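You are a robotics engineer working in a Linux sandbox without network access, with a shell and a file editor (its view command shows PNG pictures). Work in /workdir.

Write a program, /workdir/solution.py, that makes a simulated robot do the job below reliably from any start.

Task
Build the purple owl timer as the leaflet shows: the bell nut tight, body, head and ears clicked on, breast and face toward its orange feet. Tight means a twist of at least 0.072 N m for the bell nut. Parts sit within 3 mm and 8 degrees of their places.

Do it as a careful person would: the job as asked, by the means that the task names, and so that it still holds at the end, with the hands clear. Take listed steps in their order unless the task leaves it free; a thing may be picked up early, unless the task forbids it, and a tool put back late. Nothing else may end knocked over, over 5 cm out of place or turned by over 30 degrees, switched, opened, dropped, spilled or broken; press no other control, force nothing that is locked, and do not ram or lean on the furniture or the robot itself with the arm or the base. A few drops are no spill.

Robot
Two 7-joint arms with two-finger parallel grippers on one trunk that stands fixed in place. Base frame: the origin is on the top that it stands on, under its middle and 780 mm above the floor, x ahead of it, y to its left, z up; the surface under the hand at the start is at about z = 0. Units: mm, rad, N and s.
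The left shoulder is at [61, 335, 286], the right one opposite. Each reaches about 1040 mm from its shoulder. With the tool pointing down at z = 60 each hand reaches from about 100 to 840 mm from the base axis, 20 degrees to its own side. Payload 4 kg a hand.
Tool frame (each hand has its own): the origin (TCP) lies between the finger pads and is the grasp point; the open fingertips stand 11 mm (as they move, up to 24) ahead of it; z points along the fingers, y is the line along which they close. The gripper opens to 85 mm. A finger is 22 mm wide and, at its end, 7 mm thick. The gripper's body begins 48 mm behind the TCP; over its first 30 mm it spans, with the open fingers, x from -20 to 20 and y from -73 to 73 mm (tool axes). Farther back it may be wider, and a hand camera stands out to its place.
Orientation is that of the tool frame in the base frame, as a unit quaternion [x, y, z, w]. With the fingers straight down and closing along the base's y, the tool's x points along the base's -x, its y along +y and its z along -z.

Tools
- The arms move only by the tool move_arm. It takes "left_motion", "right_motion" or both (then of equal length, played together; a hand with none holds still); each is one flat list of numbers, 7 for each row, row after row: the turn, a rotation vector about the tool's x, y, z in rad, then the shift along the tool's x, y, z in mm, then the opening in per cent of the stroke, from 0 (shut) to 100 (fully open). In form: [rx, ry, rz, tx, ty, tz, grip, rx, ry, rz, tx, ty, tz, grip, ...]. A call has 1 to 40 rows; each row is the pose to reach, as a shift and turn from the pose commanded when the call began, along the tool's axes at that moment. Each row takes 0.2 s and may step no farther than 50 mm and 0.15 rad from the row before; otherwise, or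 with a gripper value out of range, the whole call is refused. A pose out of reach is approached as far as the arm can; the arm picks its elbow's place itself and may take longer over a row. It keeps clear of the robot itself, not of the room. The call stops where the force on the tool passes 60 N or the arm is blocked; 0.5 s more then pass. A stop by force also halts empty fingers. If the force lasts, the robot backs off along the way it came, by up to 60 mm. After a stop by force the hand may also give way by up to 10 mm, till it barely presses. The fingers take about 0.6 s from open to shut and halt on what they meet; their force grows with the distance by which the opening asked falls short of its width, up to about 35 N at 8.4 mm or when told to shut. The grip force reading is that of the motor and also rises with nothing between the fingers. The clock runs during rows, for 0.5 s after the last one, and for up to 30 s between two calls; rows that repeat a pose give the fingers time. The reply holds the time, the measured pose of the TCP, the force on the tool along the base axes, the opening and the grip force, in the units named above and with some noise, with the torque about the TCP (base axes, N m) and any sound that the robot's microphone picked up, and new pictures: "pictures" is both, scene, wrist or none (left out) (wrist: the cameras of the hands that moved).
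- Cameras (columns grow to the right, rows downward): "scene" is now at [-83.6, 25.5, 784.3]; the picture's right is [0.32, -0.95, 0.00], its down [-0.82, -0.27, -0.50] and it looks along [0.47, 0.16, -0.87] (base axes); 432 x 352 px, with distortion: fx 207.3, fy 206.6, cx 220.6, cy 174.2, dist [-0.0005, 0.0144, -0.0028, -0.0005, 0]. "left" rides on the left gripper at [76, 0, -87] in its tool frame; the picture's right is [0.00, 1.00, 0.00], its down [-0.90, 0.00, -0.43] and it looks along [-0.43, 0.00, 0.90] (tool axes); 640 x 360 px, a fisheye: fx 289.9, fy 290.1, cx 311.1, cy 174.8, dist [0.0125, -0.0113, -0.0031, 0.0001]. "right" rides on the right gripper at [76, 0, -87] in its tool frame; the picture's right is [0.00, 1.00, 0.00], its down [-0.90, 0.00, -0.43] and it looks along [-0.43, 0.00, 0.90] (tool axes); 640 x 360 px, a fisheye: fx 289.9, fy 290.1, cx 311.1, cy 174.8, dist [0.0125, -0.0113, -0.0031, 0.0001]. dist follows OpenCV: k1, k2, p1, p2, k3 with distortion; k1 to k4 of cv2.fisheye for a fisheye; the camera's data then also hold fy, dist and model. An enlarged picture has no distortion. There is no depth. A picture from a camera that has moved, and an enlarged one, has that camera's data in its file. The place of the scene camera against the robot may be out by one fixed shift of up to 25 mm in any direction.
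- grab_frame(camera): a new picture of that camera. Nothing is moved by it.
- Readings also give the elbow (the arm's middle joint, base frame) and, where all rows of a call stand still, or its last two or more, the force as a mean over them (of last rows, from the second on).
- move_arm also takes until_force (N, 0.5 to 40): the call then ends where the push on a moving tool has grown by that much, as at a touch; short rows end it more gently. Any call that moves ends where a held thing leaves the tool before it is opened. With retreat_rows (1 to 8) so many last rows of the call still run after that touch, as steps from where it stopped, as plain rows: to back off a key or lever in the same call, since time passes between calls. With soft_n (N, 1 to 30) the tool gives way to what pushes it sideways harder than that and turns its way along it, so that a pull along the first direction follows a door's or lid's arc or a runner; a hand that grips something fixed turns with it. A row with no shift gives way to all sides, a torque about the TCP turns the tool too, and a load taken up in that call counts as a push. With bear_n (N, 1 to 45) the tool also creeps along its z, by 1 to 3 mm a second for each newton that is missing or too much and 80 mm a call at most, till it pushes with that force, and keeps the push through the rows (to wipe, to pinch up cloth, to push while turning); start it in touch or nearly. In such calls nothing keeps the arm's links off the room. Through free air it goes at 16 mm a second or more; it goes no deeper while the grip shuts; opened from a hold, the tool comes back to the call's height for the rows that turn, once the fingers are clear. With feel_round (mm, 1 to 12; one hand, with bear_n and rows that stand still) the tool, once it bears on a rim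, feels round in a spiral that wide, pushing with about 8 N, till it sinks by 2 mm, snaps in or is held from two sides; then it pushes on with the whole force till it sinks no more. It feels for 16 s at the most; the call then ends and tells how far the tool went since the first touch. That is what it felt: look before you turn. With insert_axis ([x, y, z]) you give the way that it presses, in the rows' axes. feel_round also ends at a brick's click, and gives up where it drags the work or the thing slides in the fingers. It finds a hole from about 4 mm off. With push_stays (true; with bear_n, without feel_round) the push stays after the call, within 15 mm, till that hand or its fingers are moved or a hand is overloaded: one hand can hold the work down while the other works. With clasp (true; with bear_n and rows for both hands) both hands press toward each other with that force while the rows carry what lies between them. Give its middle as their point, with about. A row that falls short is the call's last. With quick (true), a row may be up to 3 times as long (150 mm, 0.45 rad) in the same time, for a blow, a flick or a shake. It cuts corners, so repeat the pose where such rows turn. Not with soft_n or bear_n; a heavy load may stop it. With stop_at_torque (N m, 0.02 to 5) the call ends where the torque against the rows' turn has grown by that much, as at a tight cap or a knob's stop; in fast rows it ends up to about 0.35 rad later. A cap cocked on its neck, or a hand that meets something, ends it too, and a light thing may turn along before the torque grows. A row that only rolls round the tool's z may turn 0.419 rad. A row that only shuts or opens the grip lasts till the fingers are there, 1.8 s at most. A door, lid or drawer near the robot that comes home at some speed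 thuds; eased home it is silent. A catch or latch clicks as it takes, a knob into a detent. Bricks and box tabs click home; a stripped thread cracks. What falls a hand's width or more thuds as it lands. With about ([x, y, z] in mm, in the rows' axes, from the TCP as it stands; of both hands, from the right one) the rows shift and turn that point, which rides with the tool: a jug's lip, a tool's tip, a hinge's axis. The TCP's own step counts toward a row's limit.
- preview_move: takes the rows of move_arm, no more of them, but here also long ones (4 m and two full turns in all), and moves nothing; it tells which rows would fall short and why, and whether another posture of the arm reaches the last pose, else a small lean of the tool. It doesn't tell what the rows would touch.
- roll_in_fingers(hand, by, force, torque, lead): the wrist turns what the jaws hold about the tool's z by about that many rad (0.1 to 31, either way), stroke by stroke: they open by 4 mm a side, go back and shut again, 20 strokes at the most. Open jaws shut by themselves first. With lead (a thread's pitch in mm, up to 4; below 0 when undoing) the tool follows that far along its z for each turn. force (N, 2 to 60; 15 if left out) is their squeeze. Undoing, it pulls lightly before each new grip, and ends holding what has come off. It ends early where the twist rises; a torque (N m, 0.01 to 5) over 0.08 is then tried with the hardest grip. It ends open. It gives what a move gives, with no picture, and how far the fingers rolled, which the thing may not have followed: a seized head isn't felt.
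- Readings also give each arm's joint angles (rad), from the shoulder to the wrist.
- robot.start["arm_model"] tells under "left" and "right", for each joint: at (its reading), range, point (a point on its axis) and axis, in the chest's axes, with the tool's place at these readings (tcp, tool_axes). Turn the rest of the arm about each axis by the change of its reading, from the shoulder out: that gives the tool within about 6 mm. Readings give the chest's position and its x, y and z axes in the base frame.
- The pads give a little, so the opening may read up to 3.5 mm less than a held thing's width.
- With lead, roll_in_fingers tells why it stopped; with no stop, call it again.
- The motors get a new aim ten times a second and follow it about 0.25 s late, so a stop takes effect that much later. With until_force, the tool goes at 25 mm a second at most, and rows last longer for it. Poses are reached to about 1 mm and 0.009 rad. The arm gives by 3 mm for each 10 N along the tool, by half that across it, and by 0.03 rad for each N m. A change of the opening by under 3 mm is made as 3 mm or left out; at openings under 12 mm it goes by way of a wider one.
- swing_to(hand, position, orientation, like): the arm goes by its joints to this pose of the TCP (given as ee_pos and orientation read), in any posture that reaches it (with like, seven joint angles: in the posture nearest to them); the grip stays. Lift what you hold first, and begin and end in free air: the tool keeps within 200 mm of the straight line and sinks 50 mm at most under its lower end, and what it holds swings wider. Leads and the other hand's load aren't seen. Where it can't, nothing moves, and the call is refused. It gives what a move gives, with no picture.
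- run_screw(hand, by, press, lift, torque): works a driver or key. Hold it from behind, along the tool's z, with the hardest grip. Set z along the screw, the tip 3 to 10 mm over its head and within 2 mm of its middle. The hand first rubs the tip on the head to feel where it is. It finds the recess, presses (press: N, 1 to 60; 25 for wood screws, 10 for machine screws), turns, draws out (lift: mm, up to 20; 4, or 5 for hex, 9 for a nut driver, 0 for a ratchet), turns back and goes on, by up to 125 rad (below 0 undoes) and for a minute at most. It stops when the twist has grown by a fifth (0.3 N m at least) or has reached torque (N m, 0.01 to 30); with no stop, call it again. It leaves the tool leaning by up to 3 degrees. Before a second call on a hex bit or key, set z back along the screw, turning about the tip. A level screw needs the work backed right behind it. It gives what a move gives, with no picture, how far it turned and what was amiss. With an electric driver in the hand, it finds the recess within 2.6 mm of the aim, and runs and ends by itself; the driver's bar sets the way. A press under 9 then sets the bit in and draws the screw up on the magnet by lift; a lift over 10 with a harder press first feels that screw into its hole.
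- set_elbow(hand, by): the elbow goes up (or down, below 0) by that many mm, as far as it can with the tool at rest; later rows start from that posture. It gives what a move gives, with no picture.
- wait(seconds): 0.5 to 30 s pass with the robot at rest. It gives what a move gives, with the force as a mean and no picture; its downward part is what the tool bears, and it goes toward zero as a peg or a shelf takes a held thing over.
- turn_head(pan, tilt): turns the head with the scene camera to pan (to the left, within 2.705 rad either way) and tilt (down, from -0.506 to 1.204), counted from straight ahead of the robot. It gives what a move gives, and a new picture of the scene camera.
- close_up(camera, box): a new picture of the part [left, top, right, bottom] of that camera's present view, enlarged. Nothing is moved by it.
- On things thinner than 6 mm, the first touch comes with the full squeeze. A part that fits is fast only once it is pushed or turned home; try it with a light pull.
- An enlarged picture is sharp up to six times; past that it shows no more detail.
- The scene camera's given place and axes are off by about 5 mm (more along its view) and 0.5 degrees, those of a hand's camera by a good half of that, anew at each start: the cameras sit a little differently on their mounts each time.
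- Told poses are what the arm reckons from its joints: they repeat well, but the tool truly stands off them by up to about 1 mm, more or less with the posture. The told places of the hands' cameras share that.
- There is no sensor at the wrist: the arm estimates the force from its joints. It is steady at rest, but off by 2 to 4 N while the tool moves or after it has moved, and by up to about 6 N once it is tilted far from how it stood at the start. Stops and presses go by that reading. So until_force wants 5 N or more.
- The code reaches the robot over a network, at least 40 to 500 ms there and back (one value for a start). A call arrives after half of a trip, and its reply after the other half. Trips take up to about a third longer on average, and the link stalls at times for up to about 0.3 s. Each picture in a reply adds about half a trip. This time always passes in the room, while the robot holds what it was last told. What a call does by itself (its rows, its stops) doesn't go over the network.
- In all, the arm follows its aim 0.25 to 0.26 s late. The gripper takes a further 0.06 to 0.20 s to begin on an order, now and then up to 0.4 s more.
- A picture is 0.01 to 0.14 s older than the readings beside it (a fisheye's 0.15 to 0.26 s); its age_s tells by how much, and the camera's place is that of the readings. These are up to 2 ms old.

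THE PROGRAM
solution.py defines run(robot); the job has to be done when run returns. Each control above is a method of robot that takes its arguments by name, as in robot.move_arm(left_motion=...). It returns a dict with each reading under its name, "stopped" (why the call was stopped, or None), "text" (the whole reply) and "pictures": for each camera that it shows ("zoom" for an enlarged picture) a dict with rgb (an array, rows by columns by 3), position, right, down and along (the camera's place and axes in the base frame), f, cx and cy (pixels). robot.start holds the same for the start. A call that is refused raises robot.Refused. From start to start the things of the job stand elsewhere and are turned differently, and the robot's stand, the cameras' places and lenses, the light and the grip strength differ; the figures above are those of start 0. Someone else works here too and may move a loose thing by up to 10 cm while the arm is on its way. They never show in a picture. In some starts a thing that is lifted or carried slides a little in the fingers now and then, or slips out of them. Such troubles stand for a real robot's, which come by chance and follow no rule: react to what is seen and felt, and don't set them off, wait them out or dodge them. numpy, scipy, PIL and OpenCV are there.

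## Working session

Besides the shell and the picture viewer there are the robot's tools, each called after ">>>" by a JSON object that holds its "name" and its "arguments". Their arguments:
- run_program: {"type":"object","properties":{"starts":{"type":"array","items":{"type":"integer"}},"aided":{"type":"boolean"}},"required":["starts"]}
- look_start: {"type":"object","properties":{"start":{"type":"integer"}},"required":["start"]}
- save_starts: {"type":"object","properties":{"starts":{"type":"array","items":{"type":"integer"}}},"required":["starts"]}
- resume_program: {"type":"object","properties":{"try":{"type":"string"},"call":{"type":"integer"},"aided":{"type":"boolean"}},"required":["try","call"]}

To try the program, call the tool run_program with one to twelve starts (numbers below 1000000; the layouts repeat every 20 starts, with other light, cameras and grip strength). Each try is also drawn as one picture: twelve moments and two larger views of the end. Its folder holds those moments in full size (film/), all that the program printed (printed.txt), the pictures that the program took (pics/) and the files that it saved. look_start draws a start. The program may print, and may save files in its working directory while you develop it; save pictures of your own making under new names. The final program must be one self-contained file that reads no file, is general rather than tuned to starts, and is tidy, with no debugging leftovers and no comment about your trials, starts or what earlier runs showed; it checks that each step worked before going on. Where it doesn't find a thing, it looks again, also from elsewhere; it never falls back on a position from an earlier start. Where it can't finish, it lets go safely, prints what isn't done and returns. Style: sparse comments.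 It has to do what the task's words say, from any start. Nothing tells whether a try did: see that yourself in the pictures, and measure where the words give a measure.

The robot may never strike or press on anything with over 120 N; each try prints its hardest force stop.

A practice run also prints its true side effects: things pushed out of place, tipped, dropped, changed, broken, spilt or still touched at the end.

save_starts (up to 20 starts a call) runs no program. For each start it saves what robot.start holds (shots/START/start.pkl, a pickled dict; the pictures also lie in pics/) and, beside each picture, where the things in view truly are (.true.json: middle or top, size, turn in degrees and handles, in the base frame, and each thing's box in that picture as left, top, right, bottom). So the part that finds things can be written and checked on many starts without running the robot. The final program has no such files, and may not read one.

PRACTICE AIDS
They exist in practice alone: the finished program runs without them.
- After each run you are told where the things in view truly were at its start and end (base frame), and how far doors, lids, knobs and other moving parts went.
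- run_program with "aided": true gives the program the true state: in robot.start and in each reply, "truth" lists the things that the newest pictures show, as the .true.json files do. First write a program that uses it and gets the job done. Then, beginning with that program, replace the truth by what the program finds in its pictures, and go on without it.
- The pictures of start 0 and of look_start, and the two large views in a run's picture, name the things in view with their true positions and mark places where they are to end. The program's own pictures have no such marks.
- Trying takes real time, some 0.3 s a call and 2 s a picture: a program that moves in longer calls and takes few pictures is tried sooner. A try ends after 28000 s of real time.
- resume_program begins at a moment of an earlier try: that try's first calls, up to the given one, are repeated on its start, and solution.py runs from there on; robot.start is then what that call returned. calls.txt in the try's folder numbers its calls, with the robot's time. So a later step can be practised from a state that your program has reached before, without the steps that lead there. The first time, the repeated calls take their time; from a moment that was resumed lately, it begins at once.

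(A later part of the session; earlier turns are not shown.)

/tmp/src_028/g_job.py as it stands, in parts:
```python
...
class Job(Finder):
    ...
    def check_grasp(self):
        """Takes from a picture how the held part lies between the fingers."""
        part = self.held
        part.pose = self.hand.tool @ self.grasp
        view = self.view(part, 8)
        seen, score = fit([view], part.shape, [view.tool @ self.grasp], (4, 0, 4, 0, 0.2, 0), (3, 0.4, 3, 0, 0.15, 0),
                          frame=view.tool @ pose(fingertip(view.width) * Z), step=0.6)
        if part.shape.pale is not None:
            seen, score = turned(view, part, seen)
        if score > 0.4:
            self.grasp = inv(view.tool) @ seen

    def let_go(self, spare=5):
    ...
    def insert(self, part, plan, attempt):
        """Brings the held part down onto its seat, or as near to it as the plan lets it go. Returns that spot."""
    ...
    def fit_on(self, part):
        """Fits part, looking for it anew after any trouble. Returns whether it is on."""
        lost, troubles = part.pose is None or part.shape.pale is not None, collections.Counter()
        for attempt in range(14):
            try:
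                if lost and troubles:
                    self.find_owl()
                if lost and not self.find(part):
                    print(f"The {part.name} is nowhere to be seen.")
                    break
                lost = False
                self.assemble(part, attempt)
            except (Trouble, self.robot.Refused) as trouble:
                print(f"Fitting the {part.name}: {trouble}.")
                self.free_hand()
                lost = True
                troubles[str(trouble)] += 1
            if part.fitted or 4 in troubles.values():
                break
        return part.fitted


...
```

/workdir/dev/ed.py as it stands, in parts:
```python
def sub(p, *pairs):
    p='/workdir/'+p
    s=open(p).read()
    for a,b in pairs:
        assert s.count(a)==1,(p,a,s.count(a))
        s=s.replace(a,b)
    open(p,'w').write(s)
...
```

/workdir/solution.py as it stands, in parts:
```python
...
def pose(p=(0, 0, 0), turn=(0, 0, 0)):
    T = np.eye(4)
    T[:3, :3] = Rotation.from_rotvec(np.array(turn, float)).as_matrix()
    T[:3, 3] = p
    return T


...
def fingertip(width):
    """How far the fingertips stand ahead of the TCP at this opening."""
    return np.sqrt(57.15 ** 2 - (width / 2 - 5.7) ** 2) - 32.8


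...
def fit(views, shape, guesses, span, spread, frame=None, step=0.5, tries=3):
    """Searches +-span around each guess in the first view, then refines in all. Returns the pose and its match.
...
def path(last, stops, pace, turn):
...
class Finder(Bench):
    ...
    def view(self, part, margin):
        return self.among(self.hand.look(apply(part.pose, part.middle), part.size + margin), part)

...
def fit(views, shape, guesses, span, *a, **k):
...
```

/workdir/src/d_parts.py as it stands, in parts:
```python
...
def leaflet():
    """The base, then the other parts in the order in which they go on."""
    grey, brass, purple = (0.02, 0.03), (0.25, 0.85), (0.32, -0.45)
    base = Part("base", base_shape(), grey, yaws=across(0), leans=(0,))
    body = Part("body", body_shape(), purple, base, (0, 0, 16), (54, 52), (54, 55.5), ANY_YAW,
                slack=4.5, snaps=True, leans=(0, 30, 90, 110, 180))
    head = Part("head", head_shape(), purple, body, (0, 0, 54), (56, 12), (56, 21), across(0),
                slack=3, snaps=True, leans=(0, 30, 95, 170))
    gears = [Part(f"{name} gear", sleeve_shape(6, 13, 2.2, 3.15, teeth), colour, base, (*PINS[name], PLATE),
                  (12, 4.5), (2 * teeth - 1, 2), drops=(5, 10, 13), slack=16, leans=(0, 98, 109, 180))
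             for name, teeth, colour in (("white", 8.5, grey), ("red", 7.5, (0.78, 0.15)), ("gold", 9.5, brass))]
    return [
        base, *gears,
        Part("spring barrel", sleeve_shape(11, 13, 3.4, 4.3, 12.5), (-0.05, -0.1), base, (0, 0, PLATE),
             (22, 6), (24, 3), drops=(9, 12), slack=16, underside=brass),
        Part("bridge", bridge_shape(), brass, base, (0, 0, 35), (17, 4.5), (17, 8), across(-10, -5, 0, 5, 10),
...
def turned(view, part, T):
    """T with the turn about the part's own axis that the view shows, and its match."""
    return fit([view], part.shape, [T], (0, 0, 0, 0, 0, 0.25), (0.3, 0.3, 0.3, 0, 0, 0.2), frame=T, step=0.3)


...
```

```bash
cd /workdir; grep -B1 -H "measure base False\|measure head False\|measure body False" runs/02[23]_*/log.txt runs/030_*/log.txt | grep False | cut -d: -f1 | uniq -c; grep -H "inspect base" runs/030_*/log.txt | cut -c1-110; n=$(grep -n "slipped" runs/030_start321/log.txt | head -1 | cut -d: -f1); grep -n "plan \|Fitting\|inspect \|find " runs/030_start321/log.txt | grep -v "fit[0-9]" | cut -c1-170
```

```text
      2 runs/022_start217/log.txt
      2 runs/022_start219/log.txt
      4 runs/023_start219/log.txt
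      6 runs/023_start221/log.txt
runs/030_start321/log.txt:[40] inspect base 0.67 [345.6 161.7  36.3] yaw 0.4 lean 0.0  (3.3s)
runs/030_start321/log.txt:[106] inspect base 0.64 [345.9 160.2  35.7] yaw -1.3 lean 0.0  (5.0s)
runs/030_start321/log.txt:[131] inspect base 0.64 [345.6 160.6  35.8] yaw -1.5 lean 0.0  (4.8s)
runs/030_start321/log.txt:[244] inspect base 0.00 [345.8 159.7  36.3] yaw -0.6 lean 0.0  (3.8s)
runs/030_start325/log.txt:[40] inspect base 0.66 [395.2  62.4  36.6] yaw 0.7 lean 0.0  (2.8s)
runs/030_start326/log.txt:[40] inspect base 0.68 [344.8  61.9  35.6] yaw 0.3 lean 0.0  (2.9s)
runs/030_start327/log.txt:[40] inspect base 0.67 [345.3  62.8  36.9] yaw 0.5 lean 0.0  (3.2s)
runs/030_start328/log.txt:[40] inspect base 0.64 [395.1 112.   34.5] yaw 0.5 lean 0.0  (3.2s)
runs/030_start328/log.txt:[103] inspect base 0.65 [396.  110.9  36.1] yaw -1.2 lean 0.0  (3.6s)
runs/030_start329/log.txt:[40] inspect base 0.68 [345.1  63.   37.4] yaw 0.5 lean 0.0  (2.8s)
runs/030_start330/log.txt:[40] inspect base 0.70 [345.4  62.2  36.2] yaw 0.3 lean 0.0  (3.0s)
runs/030_start331/log.txt:[40] inspect base 0.70 [344.9  62.1  35.9] yaw 0.4 lean 0.0  (3.4s)
runs/030_start331/log.txt:[123] inspect base 0.62 [343.8  62.3  36.4] yaw -0.6 lean 0.0  (4.5s)
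runs/030_start332/log.txt:[40] inspect base 0.63 [394.5 113.1  36.1] yaw 0.5 lean 0.0  (3.0s)
runs/030_start339/log.txt:[40] inspect base 0.67 [344.7 111.4  37.6] yaw 0.1 lean 0.0  (3.0s)
runs/030_start339/log.txt:[146] inspect base 0.65 [343.2 111.1  36. ] yaw -0.9 lean 0.0  (3.4s)
runs/030_start341/log.txt:[40] inspect base 0.65 [345.5 162.5  36. ] yaw 0.4 lean 0.0  (2.6s)
runs/030_start341/log.txt:[185] inspect base 0.00 [345.1 162.5  36. ] yaw -0.9 lean 0.0  (2.7s)
runs/030_start356/log.txt:[40] inspect base 0.67 [345.8  61.7  35.7] yaw 0.4 lean 0.0  (3.1s)
22:[40] inspect base 0.67 [345.6 161.7  36.3] yaw 0.4 lean 0.0  (3.3s)
46:[49] plan white gear 11.6 right [195.43 374.69  65.95  -1.57   0.1 ] [370.74 160.51  92.95  -0.73   0.1 ] 5 (12, np.float64(9.440756169408882), np.float64(0.1047197551
72:[67] plan red gear 11.6 right [193.41 425.9   66.91  -1.88   0.31] [361.3  170.53 101.91  -1.9    0.31] 13 (12, np.float64(11.281152949374526), np.float64(0.3141592653
100:[87] plan gold gear 5.7 right [195.4  321.57  65.13  -1.47   0.  ] [360.94 143.56 100.13  -1.48   0.  ] 13 (12, np.float64(8.5), np.float64(0.0), 0, 4) (3.9s)
112:Fitting the gold gear: it slipped out of the fingers.
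121:[106] inspect base 0.64 [345.9 160.2  35.7] yaw -1.3 lean 0.0  (5.0s)
126:[112] inspect gold gear 0.44 [221.5 255.5  36.3] yaw -0.0 lean 0.0  (0.7s)
127:[112] find gold gear True [221.5 255.5  36.3] yaw -0.0 lean 0.0  (0.7s)
128:[113] plan gold gear 5.2 right [221.5  255.52  65.13  -1.47   0.  ] [360.94 143.56 100.13  -1.48   0.  ] 13 (12, np.float64(8.5), np.float64(0.0), 0, 4) (3.9s)
139:Fitting the gold gear: it slipped out of the fingers.
148:[131] inspect base 0.64 [345.6 160.6  35.8] yaw -1.5 lean 0.0  (4.8s)
153:[137] inspect gold gear 0.00 [238.4 210.1  55.2] yaw -0.5 lean 0.3  (0.7s)
158:[146] inspect gold gear 0.43 [223.9 249.3  36.3] yaw 0.0 lean 0.0  (0.5s)
159:[146] find gold gear True [223.9 249.3  36.3] yaw 0.0 lean 0.0  (2.7s)
160:[147] plan gold gear 5.2 right [223.94 249.31  65.13  -1.47   0.  ] [360.94 143.56 100.13  -1.48   0.  ] 13 (12, np.float64(8.5), np.float64(0.0), 0, 4) (4.3s)
187:[166] plan spring barrel 4.0 right [206.17 111.19  66.38  -3.25   0.  ] [345.94 160.47 100.38  -3.27   0.  ] 12 (22, np.float64(10.0), np.float64(0.0), 0, 4) (2.6s)
214:[185] plan bridge 3.2 right [206.2   26.3   65.06  -3.22   0.  ] [345.7  159.66 100.06  -3.24   0.  ] 0 (17, np.float64(8.5), np.float64(0.0), 0, 4) (0.4s)
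241:[204] plan bell 4.8 right [274.28 345.43  60.68  -2.62   0.1 ] [343.67 159.86 100.28  -3.26   0.1 ] 0 (42, np.float64(6.240756169408881), np.float64(0.104719755119659
271:[226] plan bell nut 9.4 left [275.97 427.25  62.54  -4.19   0.  ] [345.83 159.68 112.14  -4.2    0.  ] 0 (17.6, np.float64(6.0), 0, 0, 4) (0.3s)
282:Fitting the bell nut: it slipped out of the fingers.
291:[244] inspect base 0.00 [345.8 159.7  36.3] yaw -0.6 lean 0.0  (3.8s)
296:[250] inspect bell nut 0.00 [292.1 350.2 101.2] yaw 0.0 lean 0.2  (1.3s)
301:[259] inspect bell nut 0.44 [284.7 385.   36.3] yaw -0.0 lean 0.0  (0.8s)
302:[259] find bell nut True [284.7 385.   36.3] yaw -0.0 lean 0.0  (3.2s)
303:[259] plan bell nut NONE (0.2s)
304:[260] plan bell nut 4.4 left [286.54 386.11  63.37  -2.62  -0.1 ] [297.2  245.48  63.37  -2.63  -0.1 ] 0 (17.6, np.float64(6.940756169408881), np.float64(-0.104719755
323:[278] inspect bell nut 0.53 [294.8 244.3  36.3] yaw -0.5 lean 0.0  (0.8s)
327:[282] plan bell nut 5.6 right [294.83 244.33  62.54  -3.46   0.  ] [345.83 159.68 112.14  -3.47   0.  ] 0 (17.6, np.float64(6.0), 0, 0, 4) (0.5s)
367:[316] inspect body 0.67 [375.9 397.   36.3] yaw 180.0 lean 0.0  (3.9s)
368:[316] find body True [375.9 397.   36.3] yaw 180.0 lean 0.0  (3.9s)
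372:[320] plan body 2.2 left [375.88 396.95 108.51  -4.19   0.  ] [344.03 160.54 124.51  -4.2    0.  ] 0 (54, np.float64(56.0), np.float64(0.0), 0, 4) (1.5s)
407:[343] plan wing 6.2 left [386.47  66.36  94.56  -3.14   0.  ] [345.69 206.77 126.56  -3.13   0.  ] 0 (6, np.float64(38.0), np.float64(0.0), 0, 4) (0.2s)
432:[360] plan wing 6.1 left [386.57   6.36  94.56  -3.15   0.  ] [345.58 116.38 126.56  -3.15   0.  ] 0 (6, np.float64(38.0), np.float64(0.0), 0, 4) (0.2s)
461:[383] inspect head 0.57 [380.3 275.7  36.3] yaw 0.0 lean 0.0  (4.5s)
462:[383] find head True [380.3 275.7  36.3] yaw 0.0 lean 0.0  (4.5s)
466:[387] plan head 6.3 left [381.97 275.74  68.95  -3.14  -0.1 ] [347.18 161.33 138.95  -3.15  -0.1 ] 0 (56, np.float64(16.940756169408882), np.float64(-0.10471975511965
503:[412] plan ear 6.0 left [306.35  56.65  62.11  -3.14   0.  ] [346.79 175.19 170.11  -3.17   0.  ] 0 (13.8, np.float64(5.5), np.float64(0.0), 0, 4) (4.5s)
514:Fitting the ear: it slipped out of the fingers.
524:[431] inspect head 0.46 [345.2 160.4 106.9] yaw -0.9 lean 0.0  (5.8s)
529:[437] inspect ear 0.55 [283.7 100.9  36.3] yaw -0.0 lean 0.0  (0.9s)
530:[437] find ear True [283.7 100.9  36.3] yaw -0.0 lean 0.0  (0.9s)
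531:[438] plan ear 6.3 left [283.66 100.92  62.11  -5.13   0.  ] [346.79 175.19 170.11  -5.16   0.  ] 0 (13.8, np.float64(5.5), np.float64(0.0), 0, 4) (4.6s)
563:[462] plan ear 7.0 left [306.26   4.44  62.11  -2.2    0.  ] [345.69 147.5  170.11  -2.23   0.  ] 0 (13.8, np.float64(5.5), np.float64(0.0), 0, 4) (4.6s)
```

```bash
cd /workdir; python - <<'E'
import sys
sys.path.insert(0,"dev")
from ed import sub
sub('src/g_job.py',
('''        view = self.view(part, 8)
        seen, score = fit([view], part.shape, [view.tool @ self.grasp], (4, 0, 4, 0, 0.2, 0), (3, 0.4, 3, 0, 0.15, 0),
                          frame=view.tool @ pose(fingertip(view.width) * Z), step=0.6)
        if part.shape.pale is not None:
            seen, score = turned(view, part, seen)
''','''        view = self.view(part, 8)
        guess = view.tool @ self.grasp
        seen, score = fit([view], part.shape, [guess], (4, 0, 4, 0, 0.2, 0), (3, 0.4, 3, 0, 0.15, 0),
                          frame=view.tool @ pose(fingertip(view.width) * Z), step=0.6)
        if part.shape.pale is not None:
            seen, score = turned(view, part, seen)
            seen[2, 3] = min(seen[2, 3], guess[2, 3])  # one view tells distance poorly, and nothing slides upward
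'''),
('4 in troubles.values()','6 in troubles.values()'))
sub('src/d_parts.py',('slack=3, snaps=True','slack=3.5, snaps=True'))
E
dev/build.sh final; awk 'length>120' solution.py; ls; ls runs | head -20; ls /tmp/*.png | head -60
```

```text
dev
log.txt
pics
runs
shots
solution.py
src
start0
tab.py
002_start1
003_start0
004_start0
005_start0
006_start0
007_start0
008_start0
008_start2
009_start0
010_start0
010_start1
010_start2
010_start3
011_start3
012_start3
013_start1
013_start10
013_start11
013_start14
013_start19
/tmp/m.png
/tmp/m1.png
/tmp/m2.png
/tmp/m313.png
/tmp/m321.png
/tmp/mend.png
```

```bash
cd /workdir; ls runs/002_start1/pics runs/003_start0/pics | head -60; ls pics | head; ls dev
```

```text
runs/002_start1/pics:
000_left.json
000_left.png
000_right.json
000_right.png
000_scene.json
000_scene.png

runs/003_start0/pics:
000_left.json
000_left.png
000_right.json
000_right.png
000_scene.json
000_scene.png
002_right.json
002_right.png
003_zoom.json
003_zoom.png
004_zoom.json
004_zoom.png
005_zoom.json
005_zoom.png
006_zoom.json
006_zoom.png
007_zoom.json
007_zoom.png
009_zoom.json
009_zoom.png
010_right.json
010_right.png
011_zoom.json
011_zoom.png
all_right.png
all_scene.png
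f_l_21.png
f_l_51.png
f_l_85.png
f_r_21.png
f_r_51.png
f_r_85.png
leaf.png
m1.png
brief.sh
build.sh
cal0.py
cal1.py
cases.txt
debug.py
drop.sh
drops.py
ed.py
fing.py
fix006.pkl
flipped.py
g1.py
g2.py
geo.py
index.py
jig.py
lib0.py
load.py
log.sh
mont.py
mount.py
moved.py
pair.py
replay.py
resume.py
slides.py
survey_only.py
t1.py
t10.py
t11.py
t12.py
t2.py
t3.py
t4.py
t5.py
t6.py
t7.py
t8.py
t9.py
v0.py
```

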